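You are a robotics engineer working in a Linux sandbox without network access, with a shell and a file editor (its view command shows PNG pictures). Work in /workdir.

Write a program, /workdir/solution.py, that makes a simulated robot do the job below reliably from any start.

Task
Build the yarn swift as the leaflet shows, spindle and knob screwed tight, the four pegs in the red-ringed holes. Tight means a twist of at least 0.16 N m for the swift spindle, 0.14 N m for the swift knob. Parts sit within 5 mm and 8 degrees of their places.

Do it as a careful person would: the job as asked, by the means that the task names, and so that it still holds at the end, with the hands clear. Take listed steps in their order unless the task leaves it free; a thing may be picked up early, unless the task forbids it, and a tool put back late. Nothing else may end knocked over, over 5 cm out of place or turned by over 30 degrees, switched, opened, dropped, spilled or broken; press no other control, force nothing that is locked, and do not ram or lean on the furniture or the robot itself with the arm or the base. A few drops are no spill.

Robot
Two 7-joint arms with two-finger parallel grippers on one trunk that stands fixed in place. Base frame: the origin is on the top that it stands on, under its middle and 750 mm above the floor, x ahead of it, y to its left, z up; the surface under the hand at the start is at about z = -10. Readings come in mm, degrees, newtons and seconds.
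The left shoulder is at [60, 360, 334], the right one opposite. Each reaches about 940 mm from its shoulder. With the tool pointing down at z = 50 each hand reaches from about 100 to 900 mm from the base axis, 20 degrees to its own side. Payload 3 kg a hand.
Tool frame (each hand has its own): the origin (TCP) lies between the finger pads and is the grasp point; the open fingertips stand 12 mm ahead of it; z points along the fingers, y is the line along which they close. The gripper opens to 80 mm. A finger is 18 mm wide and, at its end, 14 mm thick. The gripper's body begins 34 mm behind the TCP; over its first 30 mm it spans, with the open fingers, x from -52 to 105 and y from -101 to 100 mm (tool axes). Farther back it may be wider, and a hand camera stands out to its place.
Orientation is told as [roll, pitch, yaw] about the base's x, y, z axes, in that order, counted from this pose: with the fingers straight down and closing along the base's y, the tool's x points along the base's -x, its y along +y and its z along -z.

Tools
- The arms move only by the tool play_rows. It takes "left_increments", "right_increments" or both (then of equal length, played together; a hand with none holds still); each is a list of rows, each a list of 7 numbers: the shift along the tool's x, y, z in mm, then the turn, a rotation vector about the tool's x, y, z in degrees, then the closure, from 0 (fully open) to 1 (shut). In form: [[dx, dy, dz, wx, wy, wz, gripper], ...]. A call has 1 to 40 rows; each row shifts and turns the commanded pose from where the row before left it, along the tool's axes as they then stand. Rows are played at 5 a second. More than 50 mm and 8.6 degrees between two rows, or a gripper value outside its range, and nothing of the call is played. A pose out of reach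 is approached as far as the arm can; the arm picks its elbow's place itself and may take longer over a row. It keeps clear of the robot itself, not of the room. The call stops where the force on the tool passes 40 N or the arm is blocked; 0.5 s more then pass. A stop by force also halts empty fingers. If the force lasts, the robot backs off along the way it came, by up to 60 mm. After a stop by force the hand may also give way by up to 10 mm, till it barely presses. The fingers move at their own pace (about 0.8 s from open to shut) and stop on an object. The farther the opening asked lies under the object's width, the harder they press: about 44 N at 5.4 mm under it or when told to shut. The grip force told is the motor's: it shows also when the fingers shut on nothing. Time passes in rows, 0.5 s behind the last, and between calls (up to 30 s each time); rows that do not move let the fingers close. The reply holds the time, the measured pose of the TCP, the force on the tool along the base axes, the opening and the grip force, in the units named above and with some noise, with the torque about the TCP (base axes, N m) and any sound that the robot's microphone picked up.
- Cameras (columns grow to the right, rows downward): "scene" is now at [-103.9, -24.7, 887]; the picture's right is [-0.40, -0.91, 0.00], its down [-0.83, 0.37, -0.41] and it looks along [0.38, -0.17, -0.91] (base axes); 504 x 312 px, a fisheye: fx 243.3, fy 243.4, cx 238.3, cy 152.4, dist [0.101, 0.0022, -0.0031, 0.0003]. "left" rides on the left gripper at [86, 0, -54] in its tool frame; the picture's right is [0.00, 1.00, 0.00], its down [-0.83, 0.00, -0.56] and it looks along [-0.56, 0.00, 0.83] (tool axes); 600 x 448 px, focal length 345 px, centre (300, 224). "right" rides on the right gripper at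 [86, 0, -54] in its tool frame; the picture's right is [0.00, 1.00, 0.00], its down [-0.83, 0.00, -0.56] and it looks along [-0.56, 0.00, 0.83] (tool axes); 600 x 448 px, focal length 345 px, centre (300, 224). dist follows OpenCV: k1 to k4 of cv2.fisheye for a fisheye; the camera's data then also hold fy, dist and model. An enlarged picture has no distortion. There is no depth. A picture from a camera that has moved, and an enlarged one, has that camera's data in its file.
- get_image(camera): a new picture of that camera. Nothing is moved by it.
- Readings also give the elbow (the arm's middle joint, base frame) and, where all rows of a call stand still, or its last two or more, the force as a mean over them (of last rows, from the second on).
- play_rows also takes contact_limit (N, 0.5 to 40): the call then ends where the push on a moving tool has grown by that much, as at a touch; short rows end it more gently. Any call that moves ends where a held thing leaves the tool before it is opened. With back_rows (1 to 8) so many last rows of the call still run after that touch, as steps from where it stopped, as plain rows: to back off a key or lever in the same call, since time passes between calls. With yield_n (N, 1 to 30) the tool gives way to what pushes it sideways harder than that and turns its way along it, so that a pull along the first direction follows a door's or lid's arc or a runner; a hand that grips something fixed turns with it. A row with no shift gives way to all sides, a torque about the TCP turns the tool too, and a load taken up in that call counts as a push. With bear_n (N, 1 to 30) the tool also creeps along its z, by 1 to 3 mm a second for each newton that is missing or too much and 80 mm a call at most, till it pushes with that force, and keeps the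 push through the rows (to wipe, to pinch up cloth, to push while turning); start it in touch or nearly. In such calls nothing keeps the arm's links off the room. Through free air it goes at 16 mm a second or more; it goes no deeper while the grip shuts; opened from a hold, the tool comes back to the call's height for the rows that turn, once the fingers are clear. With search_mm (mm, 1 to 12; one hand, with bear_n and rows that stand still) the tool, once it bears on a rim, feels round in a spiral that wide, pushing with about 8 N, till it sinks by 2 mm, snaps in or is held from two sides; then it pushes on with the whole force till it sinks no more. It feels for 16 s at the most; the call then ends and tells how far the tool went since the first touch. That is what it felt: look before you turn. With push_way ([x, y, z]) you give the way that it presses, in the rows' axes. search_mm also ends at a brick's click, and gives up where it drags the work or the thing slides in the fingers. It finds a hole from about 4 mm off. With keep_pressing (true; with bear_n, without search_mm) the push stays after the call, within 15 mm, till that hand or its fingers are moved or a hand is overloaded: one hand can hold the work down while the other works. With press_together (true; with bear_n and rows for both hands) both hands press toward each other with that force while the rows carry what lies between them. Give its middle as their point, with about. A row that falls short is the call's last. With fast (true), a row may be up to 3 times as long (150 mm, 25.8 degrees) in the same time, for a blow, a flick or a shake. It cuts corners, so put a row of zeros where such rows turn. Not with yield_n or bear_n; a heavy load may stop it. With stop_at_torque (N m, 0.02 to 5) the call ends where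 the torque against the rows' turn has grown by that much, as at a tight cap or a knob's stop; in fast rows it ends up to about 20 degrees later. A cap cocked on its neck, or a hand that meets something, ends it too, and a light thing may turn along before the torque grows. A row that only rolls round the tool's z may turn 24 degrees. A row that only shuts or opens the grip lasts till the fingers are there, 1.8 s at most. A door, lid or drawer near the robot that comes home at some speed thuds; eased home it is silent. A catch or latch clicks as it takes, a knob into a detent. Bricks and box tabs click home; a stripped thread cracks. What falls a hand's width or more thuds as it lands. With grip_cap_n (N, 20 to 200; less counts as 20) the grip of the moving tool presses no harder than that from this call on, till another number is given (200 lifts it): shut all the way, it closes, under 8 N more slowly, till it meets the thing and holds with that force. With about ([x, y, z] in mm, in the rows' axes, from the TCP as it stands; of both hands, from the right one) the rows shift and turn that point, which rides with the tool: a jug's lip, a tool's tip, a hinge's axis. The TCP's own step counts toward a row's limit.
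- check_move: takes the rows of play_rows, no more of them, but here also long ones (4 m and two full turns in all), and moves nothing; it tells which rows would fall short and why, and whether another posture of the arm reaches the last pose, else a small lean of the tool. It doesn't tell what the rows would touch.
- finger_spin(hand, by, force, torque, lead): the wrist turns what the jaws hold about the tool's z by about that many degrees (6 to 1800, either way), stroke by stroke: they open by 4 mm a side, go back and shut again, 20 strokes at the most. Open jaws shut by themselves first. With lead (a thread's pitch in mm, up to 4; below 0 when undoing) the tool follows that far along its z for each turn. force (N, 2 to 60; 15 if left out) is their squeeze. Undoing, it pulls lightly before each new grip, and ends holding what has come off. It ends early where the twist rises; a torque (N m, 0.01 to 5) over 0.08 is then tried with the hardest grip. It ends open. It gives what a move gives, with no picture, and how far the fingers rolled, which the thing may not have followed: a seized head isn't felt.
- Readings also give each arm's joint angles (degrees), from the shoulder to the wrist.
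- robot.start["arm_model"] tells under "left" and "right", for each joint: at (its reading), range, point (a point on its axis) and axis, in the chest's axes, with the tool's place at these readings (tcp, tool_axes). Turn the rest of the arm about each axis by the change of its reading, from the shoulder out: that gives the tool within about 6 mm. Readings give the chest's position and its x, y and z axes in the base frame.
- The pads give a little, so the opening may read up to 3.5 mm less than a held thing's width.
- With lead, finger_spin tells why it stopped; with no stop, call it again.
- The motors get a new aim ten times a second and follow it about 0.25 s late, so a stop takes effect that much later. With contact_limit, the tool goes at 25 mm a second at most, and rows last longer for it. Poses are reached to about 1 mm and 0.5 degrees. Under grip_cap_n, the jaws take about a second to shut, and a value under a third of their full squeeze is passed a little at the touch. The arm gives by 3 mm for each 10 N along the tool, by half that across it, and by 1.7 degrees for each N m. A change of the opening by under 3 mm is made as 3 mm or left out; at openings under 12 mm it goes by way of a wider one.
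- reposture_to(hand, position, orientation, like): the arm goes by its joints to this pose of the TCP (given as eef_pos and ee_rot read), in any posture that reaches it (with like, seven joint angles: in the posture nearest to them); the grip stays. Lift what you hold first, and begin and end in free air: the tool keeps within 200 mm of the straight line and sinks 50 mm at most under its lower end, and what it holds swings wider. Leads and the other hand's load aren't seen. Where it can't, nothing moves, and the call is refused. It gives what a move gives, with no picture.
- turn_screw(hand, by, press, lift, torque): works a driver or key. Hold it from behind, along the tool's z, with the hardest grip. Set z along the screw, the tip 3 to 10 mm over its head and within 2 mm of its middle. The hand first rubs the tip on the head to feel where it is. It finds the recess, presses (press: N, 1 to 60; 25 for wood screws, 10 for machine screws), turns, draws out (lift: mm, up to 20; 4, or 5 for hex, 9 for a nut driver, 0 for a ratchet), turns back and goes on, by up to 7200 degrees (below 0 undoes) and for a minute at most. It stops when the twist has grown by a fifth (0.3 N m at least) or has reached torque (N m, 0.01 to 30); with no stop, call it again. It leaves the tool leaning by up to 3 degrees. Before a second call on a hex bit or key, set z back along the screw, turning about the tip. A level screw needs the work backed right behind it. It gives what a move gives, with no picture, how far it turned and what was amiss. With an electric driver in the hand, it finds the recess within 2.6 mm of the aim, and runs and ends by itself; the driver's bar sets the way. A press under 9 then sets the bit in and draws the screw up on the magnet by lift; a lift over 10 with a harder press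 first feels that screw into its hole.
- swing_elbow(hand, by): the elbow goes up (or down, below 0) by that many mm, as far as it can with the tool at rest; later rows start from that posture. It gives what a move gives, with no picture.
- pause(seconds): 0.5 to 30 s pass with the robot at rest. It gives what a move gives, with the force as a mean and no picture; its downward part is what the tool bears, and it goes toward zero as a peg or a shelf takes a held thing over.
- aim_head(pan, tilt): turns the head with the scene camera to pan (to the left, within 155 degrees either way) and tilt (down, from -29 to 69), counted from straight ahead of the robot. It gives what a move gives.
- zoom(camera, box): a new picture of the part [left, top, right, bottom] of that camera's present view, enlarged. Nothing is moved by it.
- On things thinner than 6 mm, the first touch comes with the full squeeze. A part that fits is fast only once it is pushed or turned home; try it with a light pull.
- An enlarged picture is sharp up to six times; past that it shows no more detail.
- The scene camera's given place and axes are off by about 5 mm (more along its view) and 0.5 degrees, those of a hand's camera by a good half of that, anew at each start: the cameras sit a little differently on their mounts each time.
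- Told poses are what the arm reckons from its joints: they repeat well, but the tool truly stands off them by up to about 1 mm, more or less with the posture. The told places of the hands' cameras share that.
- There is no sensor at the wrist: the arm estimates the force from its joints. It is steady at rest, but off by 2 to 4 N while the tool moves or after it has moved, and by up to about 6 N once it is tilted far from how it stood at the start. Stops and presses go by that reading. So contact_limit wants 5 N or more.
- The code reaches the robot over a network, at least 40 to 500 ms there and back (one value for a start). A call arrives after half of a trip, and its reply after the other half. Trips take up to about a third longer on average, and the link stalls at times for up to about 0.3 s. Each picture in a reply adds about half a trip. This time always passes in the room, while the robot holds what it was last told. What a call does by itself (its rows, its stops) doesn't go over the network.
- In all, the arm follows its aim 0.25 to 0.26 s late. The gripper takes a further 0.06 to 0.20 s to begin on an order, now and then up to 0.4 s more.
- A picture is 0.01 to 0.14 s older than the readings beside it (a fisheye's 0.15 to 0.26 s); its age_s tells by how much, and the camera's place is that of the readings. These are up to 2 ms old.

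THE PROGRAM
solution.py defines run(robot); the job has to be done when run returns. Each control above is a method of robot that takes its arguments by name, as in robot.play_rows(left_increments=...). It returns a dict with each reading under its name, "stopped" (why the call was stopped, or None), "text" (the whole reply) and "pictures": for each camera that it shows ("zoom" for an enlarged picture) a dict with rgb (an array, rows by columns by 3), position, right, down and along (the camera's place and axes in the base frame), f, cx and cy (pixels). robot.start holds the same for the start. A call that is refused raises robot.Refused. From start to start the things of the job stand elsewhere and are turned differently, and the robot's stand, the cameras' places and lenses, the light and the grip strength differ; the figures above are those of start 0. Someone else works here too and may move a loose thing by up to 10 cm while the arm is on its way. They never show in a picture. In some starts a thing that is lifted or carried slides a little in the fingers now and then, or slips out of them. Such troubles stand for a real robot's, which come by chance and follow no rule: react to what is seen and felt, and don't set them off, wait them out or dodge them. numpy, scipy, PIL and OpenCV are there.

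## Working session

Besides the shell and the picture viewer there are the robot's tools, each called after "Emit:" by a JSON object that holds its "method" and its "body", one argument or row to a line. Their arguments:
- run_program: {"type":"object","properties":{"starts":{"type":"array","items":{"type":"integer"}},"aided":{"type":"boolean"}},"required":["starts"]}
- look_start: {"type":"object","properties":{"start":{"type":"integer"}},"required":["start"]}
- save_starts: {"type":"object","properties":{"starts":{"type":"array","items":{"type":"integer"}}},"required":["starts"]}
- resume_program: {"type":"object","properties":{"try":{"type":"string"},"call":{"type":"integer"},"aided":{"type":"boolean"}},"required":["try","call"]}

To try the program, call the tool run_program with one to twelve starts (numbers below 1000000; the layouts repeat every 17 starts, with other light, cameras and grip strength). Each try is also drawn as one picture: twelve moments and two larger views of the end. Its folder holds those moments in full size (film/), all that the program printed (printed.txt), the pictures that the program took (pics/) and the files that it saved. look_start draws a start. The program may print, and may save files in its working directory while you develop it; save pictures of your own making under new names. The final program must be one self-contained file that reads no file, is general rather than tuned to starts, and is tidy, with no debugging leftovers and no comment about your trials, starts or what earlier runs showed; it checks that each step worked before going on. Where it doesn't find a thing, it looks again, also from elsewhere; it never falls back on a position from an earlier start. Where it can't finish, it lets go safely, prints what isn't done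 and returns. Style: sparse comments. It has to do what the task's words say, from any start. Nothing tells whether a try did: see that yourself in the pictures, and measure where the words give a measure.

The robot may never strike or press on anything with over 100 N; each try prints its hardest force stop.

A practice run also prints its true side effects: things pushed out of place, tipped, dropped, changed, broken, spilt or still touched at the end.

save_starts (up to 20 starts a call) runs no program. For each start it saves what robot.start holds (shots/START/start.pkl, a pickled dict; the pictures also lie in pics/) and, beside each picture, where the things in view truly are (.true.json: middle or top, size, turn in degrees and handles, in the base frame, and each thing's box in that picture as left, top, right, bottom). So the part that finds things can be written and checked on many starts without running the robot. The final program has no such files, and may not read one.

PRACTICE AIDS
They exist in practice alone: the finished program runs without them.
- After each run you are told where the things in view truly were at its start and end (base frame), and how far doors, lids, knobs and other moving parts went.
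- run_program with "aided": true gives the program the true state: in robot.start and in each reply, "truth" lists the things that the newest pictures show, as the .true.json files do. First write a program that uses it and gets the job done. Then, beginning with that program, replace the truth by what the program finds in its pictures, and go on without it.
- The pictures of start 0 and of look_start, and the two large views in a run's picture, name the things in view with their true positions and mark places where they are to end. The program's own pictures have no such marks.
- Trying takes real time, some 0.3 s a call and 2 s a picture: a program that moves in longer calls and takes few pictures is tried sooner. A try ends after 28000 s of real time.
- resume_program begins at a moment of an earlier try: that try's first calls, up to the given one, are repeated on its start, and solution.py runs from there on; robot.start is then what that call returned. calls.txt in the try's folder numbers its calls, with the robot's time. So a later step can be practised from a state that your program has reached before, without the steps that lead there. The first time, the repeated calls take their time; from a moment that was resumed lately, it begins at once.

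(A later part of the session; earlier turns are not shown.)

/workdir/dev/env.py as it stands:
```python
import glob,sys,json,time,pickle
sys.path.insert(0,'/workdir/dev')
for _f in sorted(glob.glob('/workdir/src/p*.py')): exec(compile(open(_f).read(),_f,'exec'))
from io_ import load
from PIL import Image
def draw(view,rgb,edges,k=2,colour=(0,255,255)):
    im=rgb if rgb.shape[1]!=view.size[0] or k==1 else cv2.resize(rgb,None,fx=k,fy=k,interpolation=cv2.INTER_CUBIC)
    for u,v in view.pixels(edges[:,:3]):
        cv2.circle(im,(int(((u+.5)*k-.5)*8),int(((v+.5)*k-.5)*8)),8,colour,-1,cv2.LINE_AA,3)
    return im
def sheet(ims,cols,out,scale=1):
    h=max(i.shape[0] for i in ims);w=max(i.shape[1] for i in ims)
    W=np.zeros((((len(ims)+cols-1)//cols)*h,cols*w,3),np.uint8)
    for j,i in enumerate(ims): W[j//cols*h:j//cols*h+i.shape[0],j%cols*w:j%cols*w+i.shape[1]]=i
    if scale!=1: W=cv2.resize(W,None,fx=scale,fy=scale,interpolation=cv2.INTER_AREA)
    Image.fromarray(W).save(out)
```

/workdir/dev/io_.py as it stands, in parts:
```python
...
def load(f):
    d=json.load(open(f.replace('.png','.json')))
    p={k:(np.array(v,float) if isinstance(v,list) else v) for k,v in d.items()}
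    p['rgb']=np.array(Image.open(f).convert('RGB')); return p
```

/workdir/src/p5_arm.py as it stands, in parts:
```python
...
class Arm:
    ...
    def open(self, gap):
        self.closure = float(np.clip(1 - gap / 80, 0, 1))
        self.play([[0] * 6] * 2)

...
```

```bash
cd /workdir && cat src/p8*.py; cat dev/trial.py
```

```text
# ---------------------------------------------------------------- the job

ORDER = ['spindle', 'washer', 'dark arm', 'pale arm', 'knob'] + ['peg'] * 4
# Over the table: where a part's underside ends up, and where it begins to enter.
HEIGHTS = {'spindle': (56, 70), 'washer': (141.3, 181), 'dark arm': (145.3, 181), 'pale arm': (145.3, 181),
           'knob': (169.3, 181), 'peg': (151.3, 167.3)}
# The thread's pitch, its length, and the twist that is asked for.
THREADS = {'spindle': (1.5, 10, .16), 'knob': (1.25, 7.7, .14)}
FIRST_TURN, SEATED, PATIENCE = 240., 2.5, 12


class Job(Handling):
    def __init__(self, robot):
        super().__init__(robot)
        self.cross, self.holes, self.threaded = 0., [0, 90, 180, 270], None

    def loose(self, kind):
        return [thing for thing in self.every(kind) if thing not in self.built]

    def seat(self, kind, hole=None):
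        """Where a part belongs, as the swift now stands."""
        middle = shift(self.built[0].at(0, 0, HEIGHTS[kind][0]))
        if kind == 'peg':
            return middle @ spin(Z, self.cross + (self.holes[0] if hole is None else hole)) @ shift(Bar.RINGED * self.scale, 0, 0)
        return middle @ spin(Z, self.cross + 90 * (kind == 'pale arm'))

    def tell_bars_apart(self):
        bars = sorted(self.loose('dark arm') + self.loose('pale arm'), key=lambda bar: bar.paleness)
        if len(bars) == 2 and all(lean(bar.pose) < 10 for bar in bars):
            for bar, kind in zip(bars, ('dark arm', 'pale arm')):
                bar.kind = bar.form = kind

    def choose_cross(self):
        """Settles the angle of the arms that leaves the most room for what follows; tells whether the knob stays in reach."""
        real, options = self.things, []
        parts = [thing for kind in ORDER[2:5] for thing in self.loose(kind)]
        pegs = sorted(self.loose('peg'), key=lambda peg: -solid_distance(peg.spot, KEEP_OUT))
        for self.cross in range(0, 180, 15):
            self.things, cost, knob_free = list(real), 0, True
            for thing, hole in zip(parts + pegs, [0] * len(parts) + self.holes):
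                if cost > cheapest(options)[0]:
                    break
                placed = Thing(thing.kind, thing.kind, self.seat(thing.kind, hole), thing.scale)
                effort = min(self.pickup(thing, placed.pose).cost, 60 if thing.kind == 'knob' else 400)
                cost += effort
                knob_free &= thing.kind != 'knob' or effort < 60
                self.things.remove(thing)
                if thing.is_bar:
                    cost += np.maximum(60 - solid_distance(placed.spine[[0, -1]], self.solids(parts + pegs)), 0).sum()
                self.things.append(placed)
            options.append((cost, self.cross, knob_free))
        self.things = real
        _, self.cross, knob_free = cheapest(options)
        return knob_free

    def watch(self, arm, kind):
        """Brings the swift's place and the angle of its arms up to date, looking where a part is to go."""
        marks = [thing for thing in self.built if thing.kind == 'spindle' or thing.is_bar] or self.built
        view = arm.look(self.seat(kind)[:3, 3] + 16 * Z, {'spindle': 70, 'pale arm': 55}.get(kind, 40))
        move, score = fit(view, marks, [3, 3, .1, .05, .05, 3], 5, shift(self.built[0].at(0, 0, 145)), self.seen_solids(marks))
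        if score < .3:
            self.find_swift(arm)
            raise Setback('the swift is not where it was')
        self.follow_swift(move)
        return view

    def follow_swift(self, move):
        for thing in self.built:
            thing.pose = move @ thing.pose
        self.cross += heading(move[:3, 0])

    def find_swift(self, arm):
        """Looks from higher up where the foot stands and how far the arms have spun."""
        arm.retreat()
        foot, view, solids = self.built[0], arm.look(), self.seen_solids(self.built)
        for found in self.candidates(view, 'foot', RESTS['foot'][0], solids, foot.spot[:2] + [[-130], [130]], 4)[:1]:
            self.follow_swift(shift(*(found.spot - foot.spot)[:2], 0))
        bars, pivot = [thing for thing in self.built if thing.is_bar], shift(foot.spot)
        options = []
        for angle in range(-42, 43, 4) if bars else ():
            start = nudge(pivot, [0, 0, 0, 0, 0, angle])
            move, score = fit(view, [bar.moved(start) for bar in bars], [1, 1, 0, 0, 0, 3], 7, pivot, solids)
            options.append((-score, move @ start))
        if cheapest(options)[0] < -.3:
            self.follow_swift(cheapest(options)[1])

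    def measure(self, view, thing, seat, heights=(0, 4, 8, 12)):
        """How far a part stands proud of its seat; infinite if it is not seen there."""
        tip, turn = 3 if thing.kind == 'peg' else 1 if thing.is_bar else .3, 2 * thing.is_bar
        options = []
        for height in heights:
            guess = Thing(thing.kind, thing.kind, shift(0, 0, height) @ seat, self.scale)
            options.append(guess.moved(*fit(view, [guess], [.4, .4, 3, tip, tip, turn], 3,
                                            shift(guess.at(0, 0, 12)), self.seen_solids([thing]))))
        found = max(options, key=lambda guess: guess.score)
        thing.score = found.score
        if found.score < .3:
            return np.inf
        thing.pose = found.pose
        return found.spot[2] - seat[2, 3]

    def bring(self, thing):
        """Gets a part into a hand that can fit it; returns the way to its seat."""
        passed = False
        for _ in range(5):
            seat = self.seat(thing.kind)
            arm = next((arm for arm in self.arms if arm.load is thing), None) or self.fetch(thing, seat)
            self.inspect(arm)
            option = self.delivery(arm, arm.grip._replace(pose=inv(arm.hold)), thing, seat)
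            if option.cost < DETOUR:
                return option
            worthwhile = self.delivery(arm.other, grips(thing)[0], thing, seat).cost < DETOUR or lean(arm.hold @ DOWN) > 55
            passed = worthwhile and not passed and self.hand_over(arm)
            if not passed:
                self.set_down(arm, seat)
        raise Setback(f'the {thing.kind} cannot be brought to its place')

    def fetch(self, thing, seat):
        option = self.pickup(thing, seat)
        if not option.arm:
            raise Setback(f'the {thing.kind} cannot be reached')
        self.take(thing, option)
        return option.arm

    def carrying(self, arm, offset):
        """The tool's pose that puts the held part at an offset from its seat."""
        seat = self.seat(arm.load.kind)
        return shift(offset) @ seat @ facing(arm.load, seat, arm.tool @ arm.hold) @ inv(arm.hold)

    def insert(self, thing, option):
        """Lines the held part up by sight and lowers it till it sits, or till its thread is about to take."""
        arm, kind = option.arm, thing.kind
        arm.visit(option.posture)
        for offset in option.path[thing.is_bar:]:
            aside = 75 * arm.tool[:3, 1] * np.sign(dot(arm.tool[:3, 1], outward(option.pose[:3, 3]))) * thing.is_bar
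            arm.go(self.carrying(arm, offset + aside))
            arm.trail.append(self.carrying(arm, offset)[:3, 3])
            if not self.inspect(arm):
                raise Setback(f'the {kind} slid in the fingers')
            view = self.watch(arm, kind)
        if kind == 'peg':
            holes = carry(self.seat(kind), np.array([(x - Bar.RINGED, 0, 16) for x in Bar.HOLES]) * self.scale)
            if Bar.HOLES[np.argmax([redness(view, hole, self.scale) for hole in holes])] != Bar.RINGED:
                raise Setback('the hole under the peg has no red ring')
        gap = np.diff(HEIGHTS[kind])[0] * self.scale
        if kind in SCREWED:
            arm.go(self.carrying(arm, (gap + 20) * Z))
            arm.turn_about(self.seat(kind)[:3, 3], -max(self.first_turn(arm) - arm.roll_left, 0))
        rest, beyond = (THREADS[kind][1] * self.scale, 2.5) if kind in SCREWED else (1., 1.)
        for aside in np.vstack([0 * Z, circle(1.3, 0, 1)[::2, :3]]):
            arm.go(self.carrying(arm, aside + (gap + 6) * Z), exact=True)
            short = arm.lower(self.carrying(arm, aside + (rest - beyond) * Z), 7)
            if not arm.gripping:
                break
            if short < beyond + 2:
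                return
        arm.barred.append(arm.tool)
        raise Setback(f'the {kind} did not go in')

    @staticmethod
    def first_turn(arm):
        return FIRST_TURN if lean(arm.hold @ DOWN) < 4 else 0

    def press_home(self, arm, thing):
        """Lets go of an inserted part and sees that it is seated; pushes it harder if not."""
        for force in (15, 20, 25):
            if thing.kind == 'peg':
                # The cross tips as far as its play allows before the peg slides home.
                arm.move(self.carrying(arm, -(13 * self.scale + .3 * force) * Z), 1.5, contact_limit=force)
                arm.move(self.carrying(arm, -2 * Z), 2, contact_limit=7)
            elif force > 15:
                arm.lower(self.carrying(arm, -2 * Z), force / 2)
            self.release(arm)
            held, thing.pose = thing.pose, self.seat(thing.kind)
            proud = self.measure(self.watch(arm, thing.kind), thing, self.seat(thing.kind))
            if proud < SEATED:
                return
            self.close_on(arm, thing, arm.grip)
            arm.hold = inv(arm.tool) @ shift(0, 0, thing.spot[2] - held[2, 3]) @ held
        raise Setback(f'the {thing.kind} did not go home')

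    def start_thread(self, arm, thing):
        turn = self.first_turn(arm)
        arm.turn_about(self.seat(thing.kind)[:3, 3], turn, THREADS[thing.kind][0] * turn / 360)
        self.release(arm)
        self.threaded = thing

    def screw(self, thing):
        """Turns a part down its thread, until the fingers slip on it with more than the twist asked for."""
        kind, s, seat = thing.kind, self.scale, self.seat(thing.kind)
        pitch, length, wanted = THREADS[kind]
        height, width = (125 * s - 33, 36 * s) if kind == 'spindle' else (26 * s, 32 * s)
        arm, proud = self.hover(thing, seat), thing.spot[2] - seat[2, 3]
        for _ in range(16):
            arm.open(width + 20)
            arm.wind(STROKE[arm.side][0])
            proud = self.measure(arm.look(thing.spine, 32), thing, seat, (proud - 3, proud, proud + 3))
            if proud > length * s + 4:
                self.threaded = None
                raise Setback(f'the {kind} has come off its thread')
            arm.go(frame(seat[:3, 3] + (proud + height + 3) * Z, -Z, arm.tool[:3, 0]), 8, exact=True)
            arm.move(shift(0, 0, -3) @ arm.tool, 1.5, contact_limit=6)
            arm.shut(GRIP_CAP)
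            stroke = arm.roll_left - (160 if proud < .4 else 0)
            stiff = arm.roll(stroke, np.clip(proud, 0, pitch * stroke / 360), stop_at_torque=.45)
            if (stiff or proud < 1.2) and self.twist(arm, wanted + .04) > wanted:
                if proud < SEATED:
                    self.threaded = None
                    return
                arm.shut(GRIP_CAP)
                arm.wind(STROKE[arm.side][0])
        raise Setback(f'the {kind} did not get tight')

    def hover(self, thing, seat):
        """An empty hand that points straight down on a part on its thread."""
        for arm in self.arms:
            if arm.trail and lean(arm.tool @ DOWN) < 4:
                return arm
        option = cheapest(self.delivery(arm, grips(thing)[0], thing, seat) for arm in self.arms)
        if not option.arm:
            raise Setback(f'the {thing.kind} cannot be reached')
        option.arm.visit(option.posture)
        option.arm.open(60)
        for offset in option.path:
            option.arm.go(shift(offset + 10 * Z) @ option.pose @ option.grip.pose)
            option.arm.trail.append(option.arm.tool[:3, 3])
        return option.arm

    def twist(self, arm, wanted):
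        """The twist that the gripped part withstands, read as the drop in torque when the jaws let go."""
        drops, opening = [0], arm.gap + 20
        while max(drops) < wanted and len(drops) <= (3 if max(drops) < .07 else 12):
            if arm.roll_left < 30:
                arm.open(opening)
                arm.wind(STROKE[arm.side][0])
            arm.shut(GRIP_CAP)
            arm.roll(20, stop_at_torque=.5)
            for _ in range(3):
                arm.roll(.12)
            loaded = arm.reading('torque')[2]
            arm.open(opening)
            drops.append(loaded - arm.reading('torque')[2])
        return max(drops)

    def add(self, kind):
        if not self.loose(kind):
            self.mirages = []
            raise Setback(f'the {kind} was not found')
        if kind == 'dark arm' and not any(arm.load for arm in self.arms):
            self.tell_bars_apart()
            if not self.choose_cross():
                self.set_down(self.fetch(self.loose('knob')[0], self.seat('knob')), self.seat('knob'))
                self.choose_cross()
        for arm in self.arms:
            if arm.load and arm.load.kind != kind:
                self.set_down(arm, self.seat(arm.load.kind))
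        thing = self.threaded or next((arm.load for arm in self.arms if arm.load), None) or min(
            self.loose(kind), key=lambda thing: self.pickup(thing, self.seat(kind)).cost)
        if not self.threaded:
            option = self.bring(thing)
            self.insert(thing, option)
            (self.start_thread if kind in SCREWED else self.press_home)(option.arm, thing)
        if self.threaded:
            self.screw(thing)
        thing.pose = self.seat(kind)
        self.built.append(thing)
        if kind == 'peg':
            self.holes.pop(0)

    def recover(self):
        """Lets go of what is no longer held and backs out."""
        for arm in self.arms:
            if arm.load and not arm.gripping:
                self.forget(arm.load)
                arm.load = None
            if not arm.load and arm.closure == 1:
                arm.open(arm.gap + 20)
            arm.retreat()

    def build(self):
        for arm in self.arms:
            arm.rise(max(340 - arm.tool[2, 3], 0))
        setbacks = 0
        while len(self.built) <= len(ORDER):
            try:
                if not self.built:
                    self.orient()
                self.survey(ORDER)
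                self.add(ORDER[len(self.built) - 1])
                setbacks = 0
            except Setback:
                setbacks += 1
                if setbacks > PATIENCE:
                    raise
            self.recover()
        self.park()


def run(robot):
    Job(robot).build()
"""Practice wrapper: logs what the job does, saves small copies of the fitted pictures."""
exec(open('/workdir/dev/env.py').read()); exec(open('/workdir/dev/aid.py').read())
import os,traceback,builtins
np.set_printoptions(precision=1,suppress=True,linewidth=200)
LOG=[]; J=[None]; STOP=dict(setbacks=99,built=99)
class Halt(Exception): pass
def log(*a):
    with open('log.txt','a') as f: print('%4d'%J[0].spy.calls,*a,file=f)
def wrap(cls,name,before=None,after=None):
    f=getattr(cls,name)
    def g(self,*a,**k):
        m=before(self,*a,**k) if before else None
        r=f(self,*a,**k)
        if after: after(self,m,r,*a,**k)
        return r
    setattr(cls,name,g)
def d6(T): return np.r_[T[:3,3],rotvec(T)]
_init=Setback.__init__
def _sb(self,*a): Exception.__init__(self,*a); log('SETBACK',*a); keep(J[0]); STOP['setbacks']-=1
Setback.__init__=_sb
wrap(Job,'orient',None,lambda s,m,r:log('orient',round(s.table,1),round(s.scale,3),s.built[0].spot,[np.r_[(a.mount_error@a.mount-a.mount)[:3,3],rotvec(a.mount_error)*10] for a in s.arms]))
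wrap(Job,'calibrate',None,lambda s,m,r,a,f:log(' cal',a.name,r and '%s %.3f %.2f'%(r.spot,r.scale,r.score)))
wrap(Job,'track',lambda s,a,t:(t.middle,t.score),lambda s,m,r,a,t:log(' track',a.name[0],t.form,bool(r),'%.2f>%.2f'%(m[1],t.score),t.middle,t.middle-m[0]))
wrap(Job,'inspect',lambda s,a,*v:a.hold,lambda s,m,r,a,*v:log(' inspect'+'2'*len(v),a.load.kind,'%.2f'%a.load.score,d6(a.hold@inv(m))))
wrap(Job,'watch',lambda s,a,k:(s.seat(k),s.cross),lambda s,m,r,a,k:log(' watch',k,'%.2f'%FIT[0],(s.seat(k)-m[0])[:2,3],'%.1f'%(s.cross-m[1])))
wrap(Job,'measure',None,lambda s,m,r,v,t,seat,*h:log(' measure',t.kind,'%.2f %.1f'%(t.score,r),'true',true_proud(s,t,seat)))
wrap(Arm,'lower',None,lambda s,m,r,*a:log(' short %.1f'%r))
def true_proud(s,t,seat):
    key={'washer':'brass','peg':'skein'}.get(t.kind,t.kind.split()[0]); T=[u for u in getattr(s.spy,'truth',[]) if key in u['name']]
    if not T: return None
    u=min(T,key=lambda u:norm(u['centre']-seat[:3,3]))
    return '%.1f'%(u['centre'][2]-seat[2,3]-s.scale*(22 if t.is_bar else t.shape.h[-1])/2),u['tilt']
wrap(Job,'take',lambda s,t,o:log('take',t.kind,o.arm.name,'cost %.0f'%o.cost,'tilt %.0f'%lean(o.pose@o.grip.pose@DOWN),o.path[0],o.posture.round()))
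wrap(Job,'insert',lambda s,t,o,*a:log('insert',t.kind,o.arm.name,'cost %.0f'%o.cost,o.path[0],o.posture.round()))
wrap(Job,'close_on',None,lambda s,m,r,a,t,g:log(' gap %.1f of %.1f'%(a.gap,g.width),a.reading('gripper_force'),a.reading('wrist_force')))
wrap(Job,'hand_over',lambda s,a:log('hand_over',a.name))
wrap(Job,'set_down',lambda s,a,*x:log('set_down',a.name))
wrap(Job,'choose_cross',None,lambda s,m,r:log('cross',s.cross,r))
wrap(Job,'twist',lambda s,a,t:s.spy.calls,lambda s,m,r,a,t:log(' twist %.2f'%r,(s.spy.calls-m)//6))
def _added(s,m,r,k):
    log('ADDED',k,'t=%.0f'%s.readings['time'])
    if len(s.built)>STOP['built']: raise Halt
wrap(Job,'add',None,_added)
def _rec(s):
    if STOP['setbacks']<0: raise Halt
wrap(Job,'recover',_rec)
FIT=[0]; GAP={}; _fit=fit
def fit(view,things,spread,reach,pivot=None,solids=()):
    move,score=_fit(view,things,spread,reach,pivot,solids); FIT[0]=score
    if view.size[0]<1000 and score>=getattr(view,'best',0):
        view.best=score; im=rgb_of(view).copy()
        for t in things: im=draw(view,im,view.expected_edges(t,list(solids),move),1,(0,200,255))
        Image.fromarray(im).save('v/%04d.jpg'%J[0].spy.calls,quality=80)
    return move,score
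def keep(job): pickle.dump(snapshot(job),open('s/%04d.pkl'%job.spy.calls,'wb'))
RESUME=[]
_jinit=Job.__init__
def _ji(self,robot):
    if RESUME:
        pics={n:robot.get_image(camera=n)['pictures'][n] for n in SIDES}
        robot.start=dict(robot.pause(seconds=.5),pictures=pics)
    _jinit(self,robot); J[0]=self; os.makedirs('v',exist_ok=True); os.makedirs('s',exist_ok=True); self.spy=spy=spy_on(self)
    if RESUME: restore(self,state_at(*RESUME)); spy.calls=RESUME[1]+3
    def call(name,**k):
        keep(self)
        try: r=spy(name,**k)
        except robot.Refused as e: log('  refused',name,str(e)[:150]); raise
        if r.get('stopped'): log('  stopped',name,r['stopped'][11:].replace(' hand','').replace('the ','')[:36])
        for a in self.arms:
            if a.load and a.closure==1 and abs(a.gap-GAP.get(a.name,0))>1.2: log('  GAP',a.name,a.load.kind,GAP.get(a.name),a.gap,name,a.tool[:3,3])
            GAP[a.name]=a.gap
        for line in r['text'].split('\n'):
            if 'sound' in line or 'heard' in line: log('  ',line[:150])
        return r
    self.call=call
Job.__init__=_ji
_run=run
def run(robot):
    try: _run(robot)
    except Halt: pass
    except Exception: log(traceback.format_exc()); raise
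    try: verdict(robot)
    except Exception as e: builtins.print('no verdict',repr(e)[:50])
    L=open('log.txt').read().split('\n')
def verdict(robot):
    T=robot.get_image(camera='scene').get('truth'); j=J[0]
    if not T or len(j.built)<10: return
    foot=[t for t in T if 'foot' in t['name']][0]; z0=foot['foot_top_z'][0]; out=[]
    for key,h in (('spindle',118.5),('brass',143.3),('dark',156.3),('pale',156.3),('knob',187.3),('skein',209.3)):
        for t in T:
            if key in t['name']: out.append('%s %.0f/%.0f/%d'%(key[:2],norm(np.subtract(t['centre'],foot['centre'])[:2])-(key=='skein')*140*j.scale,t['centre'][2]-z0-h*j.scale,t['tilt']))
    log('VERDICT',*out)
```

```bash
cd /workdir && cat dev/aid.py dev/ed.py dev/sh.py dev/rep.sh dev/build.py dev/env.py; ls runs | tail -12
```

```text
def true_things(truth):
    """Poses from the practice truth."""
    out=[]; s=None
    for t in truth:
        if 'arm' in t['name'] and t['tilt']<3: s=t['size'][0]/380
    if s is None:
        s=[t['size'][0]/170 for t in truth if 'foot' in t['name']][0]
    for t in truth:
        n=t['name']; c=np.array(t['centre'],float)
        kind={'limestone swift foot':'foot','brass washer':'washer','dark swift arm':'dark arm','pale swift arm':'pale arm','skein peg':'peg','swift spindle':'spindle','swift knob':'knob','leaflet':'leaflet'}.get(n)
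        if kind is None: continue
        sh=SHAPES[kind]
        if kind=='leaflet':
            k=t['size'][0]/426
            out.append(Thing(kind,kind,shift(c[0],c[1],t['foot_top_z'][0])@spin(Z,t['yaw'])@shift(0,-t['size'][1]/2,0),k)); continue
        L=22 if 'arm' in kind else sh.h[-1]
        if t['tilt']>60 and 'arm' not in kind: T=shift(c)@spin(Z,t['yaw']+180)@spin(Y,90)@shift(0,0,-L*s/2)
        else: T=shift(c)@spin(Z,t['yaw'])@shift(0,0,-L*s/2)
        out.append(Thing(kind,{'washer':'washer on block','peg':'peg in block'}.get(kind,kind) if t['tilt']<20 and c[2]<100 else kind,T,s))
    return out,s
def layout(i):
    T={}
    for j in [i%17]+[k for k in (17,28,34,45,51,62) if k%17==i%17]:
        for f in sorted(glob.glob(f'/workdir/shots/{j}/pics/*.true.json')):
            for t in json.load(open(f))['things']:
                if not any(u['name']==t['name'] and norm(np.subtract(u['centre'],t['centre']))<10 for u in T.values()): T[len(T)]=t
    if i%17==10: T[99]=dict(name='leaflet',centre=[635,-274,116],size=[398,182,251],yaw=-108,tilt=0,foot_top_z=[-9,242])
    return list(T.values())

def spy_on(c):
    """Saves every enlarged picture with the readings beside it."""
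    import os; os.makedirs('d',exist_ok=True)
    call=c.call
    def spy(name,**k):
        r=call(name,**k); spy.calls+=1
        if 'truth' in r: spy.truth=r['truth']
        if name in('zoom','get_image'):
            p=dict(r['pictures']['zoom' if name=='zoom' else k['camera']]); p['rgb']=cv2.imencode('.png',p['rgb'])[1]
            pickle.dump(dict(pic=p,name=name,args=k,tag=spy.tag,readings={a:b for a,b in c.readings.items() if a not in('pictures','truth')},truth=r.get('truth')),open(f'd/{spy.calls:04d}.pkl','wb'))
        return r
    spy.calls=0; spy.tag=''; c.call=spy
    return spy
def shot(f):
    e=pickle.load(open(f,'rb')); e['pic']['rgb']=cv2.imdecode(e['pic']['rgb'],1); return e
class Replay:
    """Stands in for the robot: gives back the saved pictures of a collecting run in their order."""
    class Refused(Exception): pass
    def __init__(self,run):
        self.shots=[shot(f) for f in sorted(glob.glob(f'/workdir/runs/{run}/d/*.pkl'))]; self.i=0
        self.start=dict(pickle.load(open('/workdir/shots/0/start.pkl','rb')))
        self.truth=[e['truth'] for e in self.shots if e['name']=='get_image'][0]
    def cell(self):
        c=Cell(self); c.readings=self.shots[0]['readings']; c.park=lambda:None; return c
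    def aim_head(self,**k): return {}
    def next(self,key):
        self.i+=1; return {'pictures':{key:self.shots[self.i-1]['pic']}}
    def get_image(self,camera): return self.next(camera)
    def zoom(self,**k): return self.next('zoom')
def rgb_of(v):
    mix=np.array([[.33,.33,.33],[.8,-.8,0],[.3,.3,-.6]]); return np.clip(v.colours@inv(mix).T*115,0,255).astype(np.uint8)

def snapshot(self):
    return dict(things=[dict(vars(t)) for t in self.things],built=[self.things.index(t) for t in self.built],
        plain={k:v for k,v in vars(self).items() if k not in('robot','readings','things','built','arms','spy','call','mirages','threaded')},threaded=self.things.index(self.threaded) if self.threaded else None,
        readings={a:b for a,b in self.readings.items() if a not in('pictures','truth')},
        arms=[dict(mount=a.mount,mount_error=a.mount_error,hold=a.hold,closure=a.closure,trail=a.trail,grip=a.grip and tuple(a.grip),load=self.things.index(a.load) if a.load else None) for a in self.arms])
def restore(job,S):
    job.things=[]
    for d in S['things']:
        t=Thing.__new__(Thing); vars(t).update(d); job.things.append(t)
    job.built=[job.things[i] for i in S['built']]; vars(job).update(S['plain']); job.threaded=None if S.get('threaded') is None else job.things[S['threaded']]
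    for a,d in zip(job.arms,S['arms']):
        vars(a).update(d); a.grip=d['grip'] and Grip(*d['grip']); a.load=None if d['load'] is None else job.things[d['load']]
def state_at(run,call):
    """The job's state as the given call returned and just before the next one."""
    return pickle.load(open(glob.glob(f'/workdir/runs/{run}*/s/{call:04d}.pkl')[0],'rb'))
class Dead:
    class Refused(Exception): pass
    start=None
def offline(run,call):
    Dead.start=dict(pickle.load(open('/workdir/shots/0/start.pkl','rb')))
    job=Job(Dead()); S=state_at(run,call); restore(job,S); job.readings=S['readings']; return job
def edit(f,*pairs):
    import glob
    f=f if '/' in f else glob.glob(f'/workdir/src/{f}*.py')[0]
    s=open(f).read()
    for p in pairs:
        if len(p)==2:
            assert s.count(p[0])==1,(f,p[0],s.count(p[0])); s=s.replace(*p)
        else:
            a=s.index(p[0]); b=s.index(p[1],a) if p[1] else len(s); s=s[:a]+p[2]+s[b:]
    open(f,'w').write(s)
"""sh.py RUN out cols scale calls... : sheet of overlays"""
import sys,glob,cv2,numpy as np
run=sys.argv[1]; cols=int(sys.argv[2]); k=float(sys.argv[3])
fs=[glob.glob(f'/workdir/runs/{run}*/v/{int(c):04d}.jpg')[0] for c in sys.argv[4:]]
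ims=[cv2.resize(cv2.imread(f),None,fx=k,fy=k,interpolation=cv2.INTER_AREA) for f in fs]
for i,f in zip(ims,fs): cv2.putText(i,f[-8:-4],(3,14),0,.5,(255,255,255),1)
h=max(i.shape[0] for i in ims);w=max(i.shape[1] for i in ims)
W=np.zeros((((len(ims)+cols-1)//cols)*h,cols*w,3),np.uint8)
for j,i in enumerate(ims): W[j//cols*h:j//cols*h+i.shape[0],j%cols*w:j%cols*w+i.shape[1]]=i
cv2.imwrite('/tmp/s.png',W)
#!/bin/bash
for d in /workdir/runs/$1_start*; do s=${d##*start}; echo "== $s (L$((s%17))) added $(grep -c ADDED $d/log.txt) F=$(grep -m1 ' gap ' $d/log.txt | awk '{print $6}') $(grep twist $d/log.txt | awk '{printf "%s ",$3}')"; grep "SETBACK\|GAP\|VERDICT\|refused\|sound\|heard\|Error\|set_down" $d/log.txt | cut -c1-170 | head -${2:-9}; done
import glob,re,sys
s=''.join(open(f).read().strip('\n')+'\n\n\n' for f in sorted(glob.glob('/workdir/src/p*.py'))).rstrip('\n')+'\n'
open(sys.argv[1] if sys.argv[1:] else '/workdir/solution.py','w').write(re.sub(r'\n{4,}','\n\n\n',s))
import glob,sys,json,time,pickle
sys.path.insert(0,'/workdir/dev')
for _f in sorted(glob.glob('/workdir/src/p*.py')): exec(compile(open(_f).read(),_f,'exec'))
from io_ import load
from PIL import Image
def draw(view,rgb,edges,k=2,colour=(0,255,255)):
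    im=rgb if rgb.shape[1]!=view.size[0] or k==1 else cv2.resize(rgb,None,fx=k,fy=k,interpolation=cv2.INTER_CUBIC)
    for u,v in view.pixels(edges[:,:3]):
        cv2.circle(im,(int(((u+.5)*k-.5)*8),int(((v+.5)*k-.5)*8)),8,colour,-1,cv2.LINE_AA,3)
    return im
def sheet(ims,cols,out,scale=1):
    h=max(i.shape[0] for i in ims);w=max(i.shape[1] for i in ims)
    W=np.zeros((((len(ims)+cols-1)//cols)*h,cols*w,3),np.uint8)
    for j,i in enumerate(ims): W[j//cols*h:j//cols*h+i.shape[0],j%cols*w:j%cols*w+i.shape[1]]=i
    if scale!=1: W=cv2.resize(W,None,fx=scale,fy=scale,interpolation=cv2.INTER_AREA)
    Image.fromarray(W).save(out)
034_start124
034_start125
034_start126
035_start123
036_start119
036_start120
036_start121
036_start122
036_start123
036_start124
036_start125
036_start126
```

```bash
cd /workdir && for r in 119 120 122 123 124; do echo == $r; grep -E "measure peg|VERDICT" runs/036_start$r/log.txt; done
```

```text
== 119
 553  measure peg 0.76 1.0 true ('2.0', 1)
 589  measure peg 0.76 2.9 true ('3.2', 3)
 594  measure peg 0.71 -0.3 true ('-2.8', 2)
 632  measure peg 0.80 2.0 true ('1.3', 2)
 669  measure peg 0.83 0.7 true ('0.5', 0)
 674 VERDICT sp 0/0/0 br 1/0/0 da 1/0/0 pa 1/0/0 kn 0/0/0 sk 1/2/1 sk -2/2/4 sk -2/1/2 sk -1/0/0
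== 120
 617  measure peg 0.85 5.4 true ('3.4', 5)
 660  measure peg 0.76 0.3 true ('-1.5', 2)
 698  measure peg 0.80 2.7 true ('2.5', 4)
 703  measure peg 0.82 1.2 true ('-0.4', 4)
 738  measure peg 0.85 1.6 true ('1.6', 1)
 774  measure peg 0.79 0.5 true ('0.7', 1)
 779 VERDICT sp 0/0/0 br 0/0/0 da 1/0/0 pa 1/0/0 kn 0/0/0 sk -2/3/4 sk -1/-0/1 sk -2/1/4 sk -1/1/1
== 122
 520  measure peg 0.85 5.0 true ('3.9', 4)
 525  measure peg 0.86 2.0 true ('-2.1', 4)
 559  measure peg 0.84 0.9 true ('1.0', 1)
 593  measure peg 0.86 1.3 true ('0.1', 4)
 630  measure peg 0.79 0.6 true ('1.2', 2)
 635 VERDICT sp 0/1/0 da 0/1/0 pa 0/1/0 kn 0/1/0 sk -1/2/2 sk -3/2/4 sk -0/2/1 sk -2/5/4
== 123
 491  measure peg 0.80 0.1 true ('0.3', 2)
 525  measure peg 0.85 1.2 true ('2.4', 2)
 562  measure peg 0.80 1.1 true ('0.5', 1)
 596  measure peg 0.68 1.2 true ('0.5', 1)
 601 VERDICT sp 0/-0/0 da 0/-0/0 pa 0/-0/0 kn 0/-1/0 sk -2/-1/2 sk -1/1/1 sk -1/-1/1 sk -2/-1/1
== 124
 505  measure peg 0.83 2.0 true ('1.7', 3)
 544  measure peg 0.78 2.0 true ('0.6', 3)
 583  measure peg 0.83 1.6 true ('1.7', 2)
 617  measure peg 0.80 -0.3 true ('-2.2', 2)
 622 VERDICT sp 0/1/0 da 1/0/0 pa 1/0/0 kn 0/0/0 sk -2/1/3 sk -3/1/4 sk -2/2/2 sk -2/2/2
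```

```bash
cd /workdir && awk '$1>=484' runs/036_start122/log.txt | cut -c1-150 | grep -v "track\|inspect"; sed -n 624,632p runs/036_start122/calls.txt | cut -c1-250
```

```text
 485  twist 0.39 1
 485 ADDED knob t=826
 487 take peg left cost 21 tilt 15 [  0.   0. 170.] [ 82.  15.  -2. 108.  -2.  72.  -9.]
 501  gap 12.2 of 12.1 34.1 [ 1.8 -0.1 -0.5]
 504 insert peg left cost 10 [  0.   0. 100.] [ 49. -42.  -0. 156.   1.  81.   3.]
 509  watch peg 0.89 [1.1 3.3] -1.7
 512  watch peg 0.85 [0.2 0.3] 0.0
 516  short 0.6
 517   stopped play_rows row 9 (left): force on tool changed 
 520  watch peg 0.77 [0.4 0.9] -0.6
 520  measure peg 0.85 5.0 true ('3.9', 4)
 521  gap 11.9 of 12.1 34.1 [-0.8 -0.4  0.2]
 522   stopped play_rows row 9 (left): force on tool changed 
 523   stopped play_rows row 2 (left): force on tool changed 
 525  watch peg 0.44 [-2.4  1.7] -0.6
 525  measure peg 0.86 2.0 true ('-2.1', 4)
 525 ADDED peg t=891
 527 take peg left cost 3 tilt 0 [  0.   0. 170.] [ 81.   0.   0. 130.   0.  49.  -9.]
 540  gap 12.2 of 12.1 34.3 [ 0.8 -1.  -0.1]
 543 insert peg left cost 1 [  0.   0. 100.] [ 56. -18.  -1. 140.  -1.  58. -83.]
 548  watch peg 0.85 [ 3.3 -1.1] 0.1
 551  watch peg 0.84 [-0.1 -0.4] -0.1
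 555  short 1.0
 556   stopped play_rows row 12 (left): force on tool changed
 559  watch peg 0.79 [-0.8  1.4] -0.5
 559  measure peg 0.84 0.9 true ('1.0', 1)
 559 ADDED peg t=947
 561 take peg left cost 5 tilt 0 [  0.   0. 170.] [  83.   -6.   -0.  139.    0.   48. -127.]
 574  gap 11.9 of 12.1 34.0 [ 0.  -0.4 -0.7]
 577 insert peg left cost 2 [  0.   0. 100.] [ 22.  -7.  11. 128.   1.  58.  44.]
 582  watch peg 0.86 [0.4 0.6] -0.1
 585  watch peg 0.81 [-0.1 -0. ] 0.1
 589  short -0.2
 593  watch peg 0.71 [-1.5 -0.1] -0.2
 593  measure peg 0.86 1.3 true ('0.1', 4)
 593 ADDED peg t=1004
 595 take peg left cost 21 tilt 15 [  0.   0. 170.] [  82.   -8.   -0.  139.   14.   59. -136.]
 609  gap 11.9 of 12.1 34.4 [-0.4 -0.5  0.6]
 612 insert peg left cost 8 [  0.   0. 100.] [  16.  -23.    2.  143.    0.   76. -181.]
 618  watch peg 0.86 [ 0.8 -0.2] -0.6
 622  watch peg 0.86 [-0.1  0.1] 0.0
 626  short 1.0
 627   stopped play_rows row 12 (left): force on tool changed
 630  watch peg 0.85 [-1.2 -0.2] 0.5
 630  measure peg 0.79 0.6 true ('1.2', 2)
 630 ADDED peg t=1065
 635 VERDICT sp 0/1/0 da 0/1/0 pa 0/1/0 kn 0/1/0 sk -1/2/2 sk -3/2/4 sk -0/2/1 sk -2/5/4
624 1053.6 s play_rows
625 1054.8 s play_rows
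626 1058.5 s play_rows
627 1061.6 s play_rows
628 1063.3 s play_rows
629 1064.8 s play_rows
630 1065.0 s zoom
631 1067.0 s play_rows
632 1068.7 s play_rows
```

```bash
cd /workdir && cat > dev/rd.py <<'E'
"""rd.py run a b arm: readings over calls"""
import sys,pickle,numpy as np
np.set_printoptions(precision=1,suppress=True,linewidth=200)
run,a,b,arm=sys.argv[1],int(sys.argv[2]),int(sys.argv[3]),sys.argv[4]
calls={int(l.split()[0]):l.split()[3] for l in open(f'/workdir/runs/{run}/calls.txt') if l[0].isdigit()}
for c in range(a,b+1):
    try: r=pickle.load(open(f'/workdir/runs/{run}/s/{c:04d}.pkl','rb'))['readings']
    except Exception as e: continue
    if calls.get(c)=='zoom': print(c,'zoom'); continue
    g=lambda k:np.array(r[f'{arm}_{k}'])
    print(c,calls.get(c)[:6],g('eef_pos'),g('ee_rot'),'F',g('wrist_force'),'gap',g('finger_gap'),*([g('joint angles')] if sys.argv[5:] else []))
E
python dev/rd.py 036_start122 514 525 left; python dev/rd.py 036_start122 588 593 left;  python dev/sh.py 036_start122 3 .7 520 525 559 593 630 622
```

```text
514 play_r [232.1 164.4 238.9] [  0.   15.6 -45.3] F [ 0.1 -1.1  0.7] gap 12.2
515 play_r [233.3 164.2 240. ] [  0.   15.6 -45.3] F [-0.7 -0.8 -0.2] gap 12.2
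516 play_r [232.2 165.3 219.4] [  0.   15.7 -45.3] F [-1.   0.7  4. ] gap 12.2
517 play_r [232.2 164.7 213.5] [  0.1  15.6 -45.3] F [-1.6  0.1  5.8] gap 12.2
518 play_r [232.6 165.7 215.5] [  0.1  15.6 -45.3] F [-0.5 -0.3  0.4] gap 12.2
519 play_r [232.5 165.7 215.5] [  0.1  15.6 -45.2] F [-0.7 -0.3  0.1] gap 34.0
520 zoom
521 play_r [232.5 165.7 215.5] [  0.1  15.6 -45.2] F [-0.8 -0.4  0.2] gap 11.9
522 play_r [231.1 165.8 209.2] [  0.3  15.4 -45.1] F [-4.   1.3  3.8] gap 12.2
523 play_r [231.3 165.5 209.7] [  0.3  15.6 -45. ] F [-2.3  0.7  3.1] gap 12.2
524 play_r [231.5 165.4 209.7] [ -0.1  15.9 -45.1] F [-0.1  0.1  0. ] gap 34.0
525 zoom
588 play_r [482.2  85.7 239.3] [ 0.2  0.4 11.4] F [ 0.6 -0.9  0.7] gap 11.9
589 play_r [483.2  86.1 218.4] [-0.3  0.6 11.4] F [ 0.2 -1.3  3.4] gap 11.9
590 play_r [484.5  85.2 208.7] [ 0.3  0.1 11.3] F [-1.7 -0.8 16. ] gap 11.9
591 play_r [483.4  87.1 211.3] [-0.4 -0.1 11.4] F [ 3.4 -3.3  1.7] gap 11.9
592 play_r [481.7  87.2 210.3] [-0.3  0.4 11.4] F [ 1.  -2.2  1.7] gap 34.0
593 zoom
```

View /tmp/s.png

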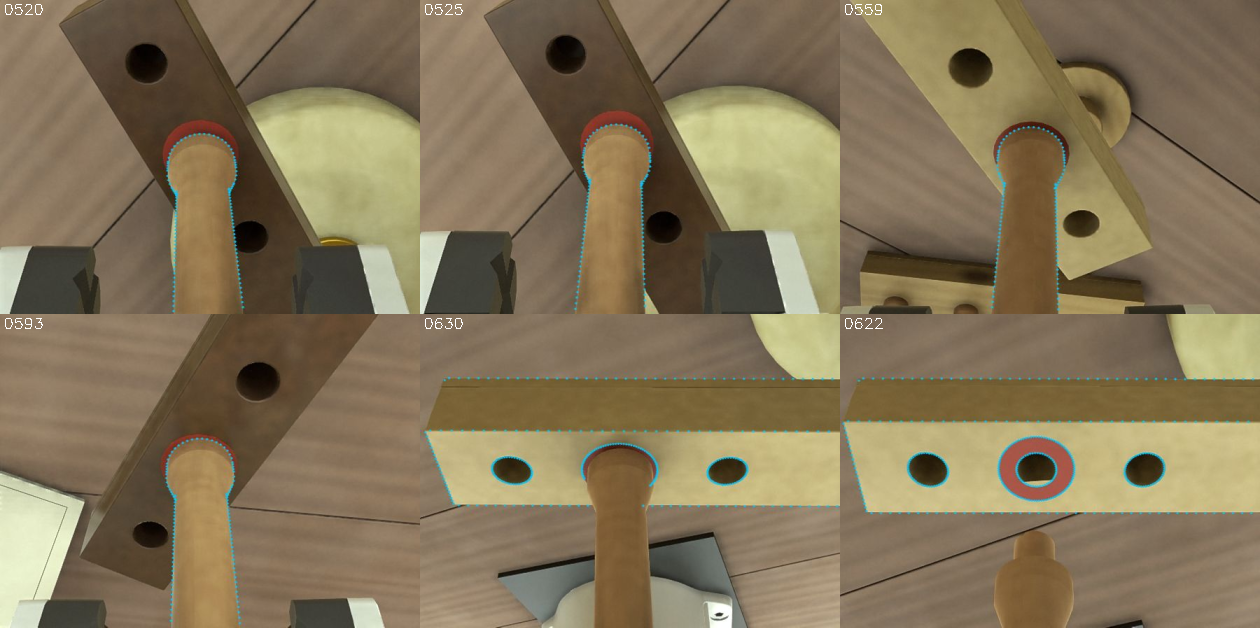

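```bash
cd /workdir && awk '$1>=575 && $1<=662' runs/036_start120/log.txt | cut -c1-130 | grep -v "track"; echo; awk '$1>=590 && $1<=760' runs/036_start125/log.txt | cut -c1-130 | grep -v "track"
```

```text
 588  gap 12.2 of 12.1 38.5 [0.8 0.  1.4]
 592  inspect peg 0.65 [ 0.2  0.5  0.1 -0.2  0.2  0. ]
 592 insert peg right cost 1 [  0.   0. 100.] [ 71.  35.   0.  71.  -0.  74. -49.]
 597  inspect peg 0.60 [ 0.2 -0.1 -0.4  0.2 -0.2 -0. ]
 600 SETBACK the swift is not where it was
 602  inspect peg 0.56 [ 0.2  0.  -0.1  0.1 -0.1  0. ]
 602 insert peg right cost 1 [  0.   0. 100.] [70. 43. -0. 58.  0. 80. 83.]
 605  inspect peg 0.67 [ 0.8  0.1 -0.5  0.1 -0.6  0. ]
 606  watch peg 0.80 [ 0.5 -0.4] 0.0
 608  inspect peg 0.66 [ 0.3 -0.  -0.5 -0.   0.1 -0. ]
 609  watch peg 0.71 [-0.3  0.2] -0.0
 613  short 2.1
 614   stopped play_rows row 13 (right): force on tool change
 617  watch peg 0.61 [-2.2 -1.2] 1.1
 617  measure peg 0.85 5.4 true ('3.4', 5)
 618  gap 12.0 of 12.1 39.1 [-1.3  1.1  1.5]
 619   stopped play_rows row 17 (right): force on tool change
 625 SETBACK the swift is not where it was
 625 take peg right cost 3 tilt 0 [  0.   0. 170.] [69. 46.  3. 41. -2. 93. 53.]
 638  gap 12.0 of 12.1 39.2 [ 0.1 -1.   0.8]
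 643  inspect peg 0.64 [-2.2  0.3 -6.8  0.   4.6 -0. ]
 643 insert peg right cost 2 [  0.   0. 100.] [69. 36.  1. 70. -0. 69. -9.]
 647  inspect peg 0.62 [ 0.5  0.1  0.6  0.  -0.6 -0. ]
 648  watch peg 0.87 [-1.5  0.8] 0.4
 651  inspect peg 0.58 [-1.8  0.2  1.1 -0.1  0.8 -0. ]
 652  watch peg 0.84 [-0.2  0.1] 0.1
 656  short 1.3
 660  watch peg 0.32 [-1.3 -3.3] 1.6
 660  measure peg 0.76 0.3 true ('-1.5', 2)
 660 ADDED peg t=1140
 662 take peg left cost 4 tilt 0 [  0.   0. 170.] [  79.   -7.   -0.  140.    0.   47. -161.]

 598  gap 12.8 of 12.9 38.6 [0.1 1.  1.3]
 601  inspect peg 0.69 [ 1.1  0.3 -0.5 -0.1 -0.3 -0. ]
 601 insert peg right cost 9 [  0.   0. 100.] [ 52. -27.   3. 144.  -0.  78.  -6.]
 607  inspect peg 0.67 [ 0.2 -0.3 -0.1  0.2 -0.2  0. ]
 608  watch peg 0.84 [-0.4  0. ] -0.0
 611  inspect peg 0.60 [-0.  -0.2  0.2 -0.2  0.2 -0.1]
 612  watch peg 0.84 [0.2 0.1] -0.0
 616  short -0.2
 617   stopped play_rows row 12 (right): force on tool change
 620  watch peg 0.82 [-1.9 -0.5] 0.9
 620  measure peg 0.77 1.4 true ('1.0', 2)
 620 ADDED peg t=1293
 622 take peg right cost 51 tilt 45 [  0.   0. 170.] [-49. -10.  -3. 142.   6.  93.   6.]
 637  gap 12.6 of 12.9 39.0 [-1.2  0.7  0.8]
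 640  inspect peg 0.69 [ 0.5  0.1  0.3  0.4 -0.1  0.4]
 640 insert peg right cost 26 [  0.   0. 100.] [ 63. -42.   0. 157.   2. 111.   2.]
 646  inspect peg 0.64 [ 0.2  0.1 -0.2  0.1 -0.1  0.1]
 647  watch peg 0.77 [ 0.8 -1. ] -0.1
 649  inspect peg 0.67 [-0.2  0.  -0.2  0.  -0.1  0. ]
 650  watch peg 0.76 [-0.1  0.1] 0.1
 650 SETBACK the hole under the peg has no red ring
 654  inspect peg 0.65 [-0.3 -0.1  0.3 -0.  -0.1 -0. ]
 654 insert peg right cost 26 [  0.   0. 100.] [ 63. -42.  -0. 157.   2. 111.   2.]
 658  inspect peg 0.65 [ 0.6  0.3 -0.2 -0.   0.  -0. ]
 659  watch peg 0.75 [-0.   0.1] -0.1
 662  inspect peg 0.63 [-0.   0.   0.2 -0.  -0.1 -0. ]
 663  watch peg 0.73 [-0.3 -0.1] 0.1
 663 SETBACK the hole under the peg has no red ring
 667  inspect peg 0.56 [-0.1 -0.4  0.1  0.1  0.3  0.1]
 667 insert peg right cost 26 [  0.   0. 100.] [ 63. -42.  -0. 157.   2. 111.   2.]
 671  inspect peg 0.51 [ 0.5 -0.   0.2 -0.   0.8 -0. ]
 672  watch peg 0.75 [ 0.5 -0.2] -0.0
 675  inspect peg 0.55 [-0.1  0.2  1.   0.1  2.2  0.1]
 676  watch peg 0.81 [-0.4  0.2] 0.0
 680   stopped play_rows row 14 (right): force on tool change
 681   stopped play_rows row 4 (right): force on tool changed
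 681  short 5.7
 685   stopped play_rows row 14 (right): force on tool change
 686   stopped play_rows row 4 (right): force on tool changed
 686  short 5.8
 690   stopped play_rows row 13 (right): force on tool change
 691   stopped play_rows row 4 (right): force on tool changed
 691  short 5.9
 695   stopped play_rows row 13 (right): force on tool change
 696   stopped play_rows row 4 (right): force on tool changed
 696  short 5.6
 700   stopped play_rows row 14 (right): force on tool change
 701   stopped play_rows row 4 (right): force on tool changed
 701  short 5.6
 705   stopped play_rows row 14 (right): force on tool change
 706   stopped play_rows row 4 (right): force on tool changed
 706  short 5.5
 710   stopped play_rows row 14 (right): force on tool change
 711   stopped play_rows row 4 (right): force on tool changed
 711  short 6.0
 711 SETBACK the peg did not go in
 715  inspect peg 0.49 [ 0.4  0.1  0.  -0.1 -1.3 -0.1]
 715 insert peg right cost 30 [  0.   0. 100.] [ 77. -45.   2. 158.  -8. 109. -14.]
 719  inspect peg 0.52 [-0.1 -0.2  0.1 -0.  -0.  -0. ]
 720  watch peg 0.78 [ 1.1 -1. ] 0.8
 723  inspect peg 0.53 [ 0.5  0.2 -0.5 -0.1 -0.2 -0. ]
 724  watch peg 0.79 [-0.3 -0. ] -0.1
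 728   stopped play_rows row 14 (right): force on tool change
 729   stopped play_rows row 4 (right): force on tool changed
 729  short 6.3
 733   stopped play_rows row 13 (right): force on tool change
 734   stopped play_rows row 4 (right): force on tool changed
 734  short 6.6
 738   stopped play_rows row 13 (right): force on tool change
 739   stopped play_rows row 4 (right): force on tool changed
 739  short 6.7
 743   stopped play_rows row 13 (right): force on tool change
 744   stopped play_rows row 3 (right): force on tool changed
 744  short 6.6
 748   stopped play_rows row 14 (right): force on tool change
 749   stopped play_rows row 4 (right): force on tool changed
 749  short 6.3
 753   stopped play_rows row 13 (right): force on tool change
 754   stopped play_rows row 4 (right): force on tool changed
 754  short 6.5
 758   stopped play_rows row 14 (right): force on tool change
 759   stopped play_rows row 4 (right): force on tool changed
 759  short 6.4
 759 SETBACK the peg did not go in
```

```bash
cd /workdir && python dev/sh.py 036_start125 3 .7 646 650 675 676 723 724; python dev/rd.py 036_start125 676 686 right; cp /tmp/s.png /tmp/s1.png;  python dev/sh.py 036_start120 3 .7 598 617 622
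```

```text
676 zoom
677 play_r [ 120.2 -222.4  254. ] [ 1.4 42.3 62.2] F [0.9 1.  1.4] gap 12.4
678 play_r [ 120.3 -223.5  253.9] [ 0.8 42.1 61.8] F [1.3 1.6 0.8] gap 12.4
679 play_r [ 120.3 -223.3  253.3] [ 1.4 42.3 62.2] F [1.  1.8 0.6] gap 12.4
680 play_r [ 120.9 -222.   237.8] [ 1.3 41.7 62.1] F [-0.2  0.4  4. ] gap 12.4
681 play_r [ 120.8 -221.8  237.7] [ 1.  42.  61.9] F [1.  0.3 4.2] gap 12.4
682 play_r [ 121.7 -224.7  253.8] [ 1.  42.1 61.9] F [ 1.8  0.6 -1.3] gap 12.4
683 play_r [ 121.5 -223.   253.5] [ 1.6 42.3 62.3] F [ 1.6  0.1 -0.8] gap 12.4
684 play_r [ 121.4 -223.   253.5] [ 1.  42.1 61.9] F [ 1.8 -0.5 -0.7] gap 12.4
685 play_r [ 121.3 -222.5  238.1] [ 1.1 42.1 62. ] F [-0.1 -0.7  2.4] gap 12.4
686 play_r [ 121.6 -222.7  237.8] [ 1.3 42.1 62.2] F [ 0.3 -0.4  3.5] gap 12.4
```

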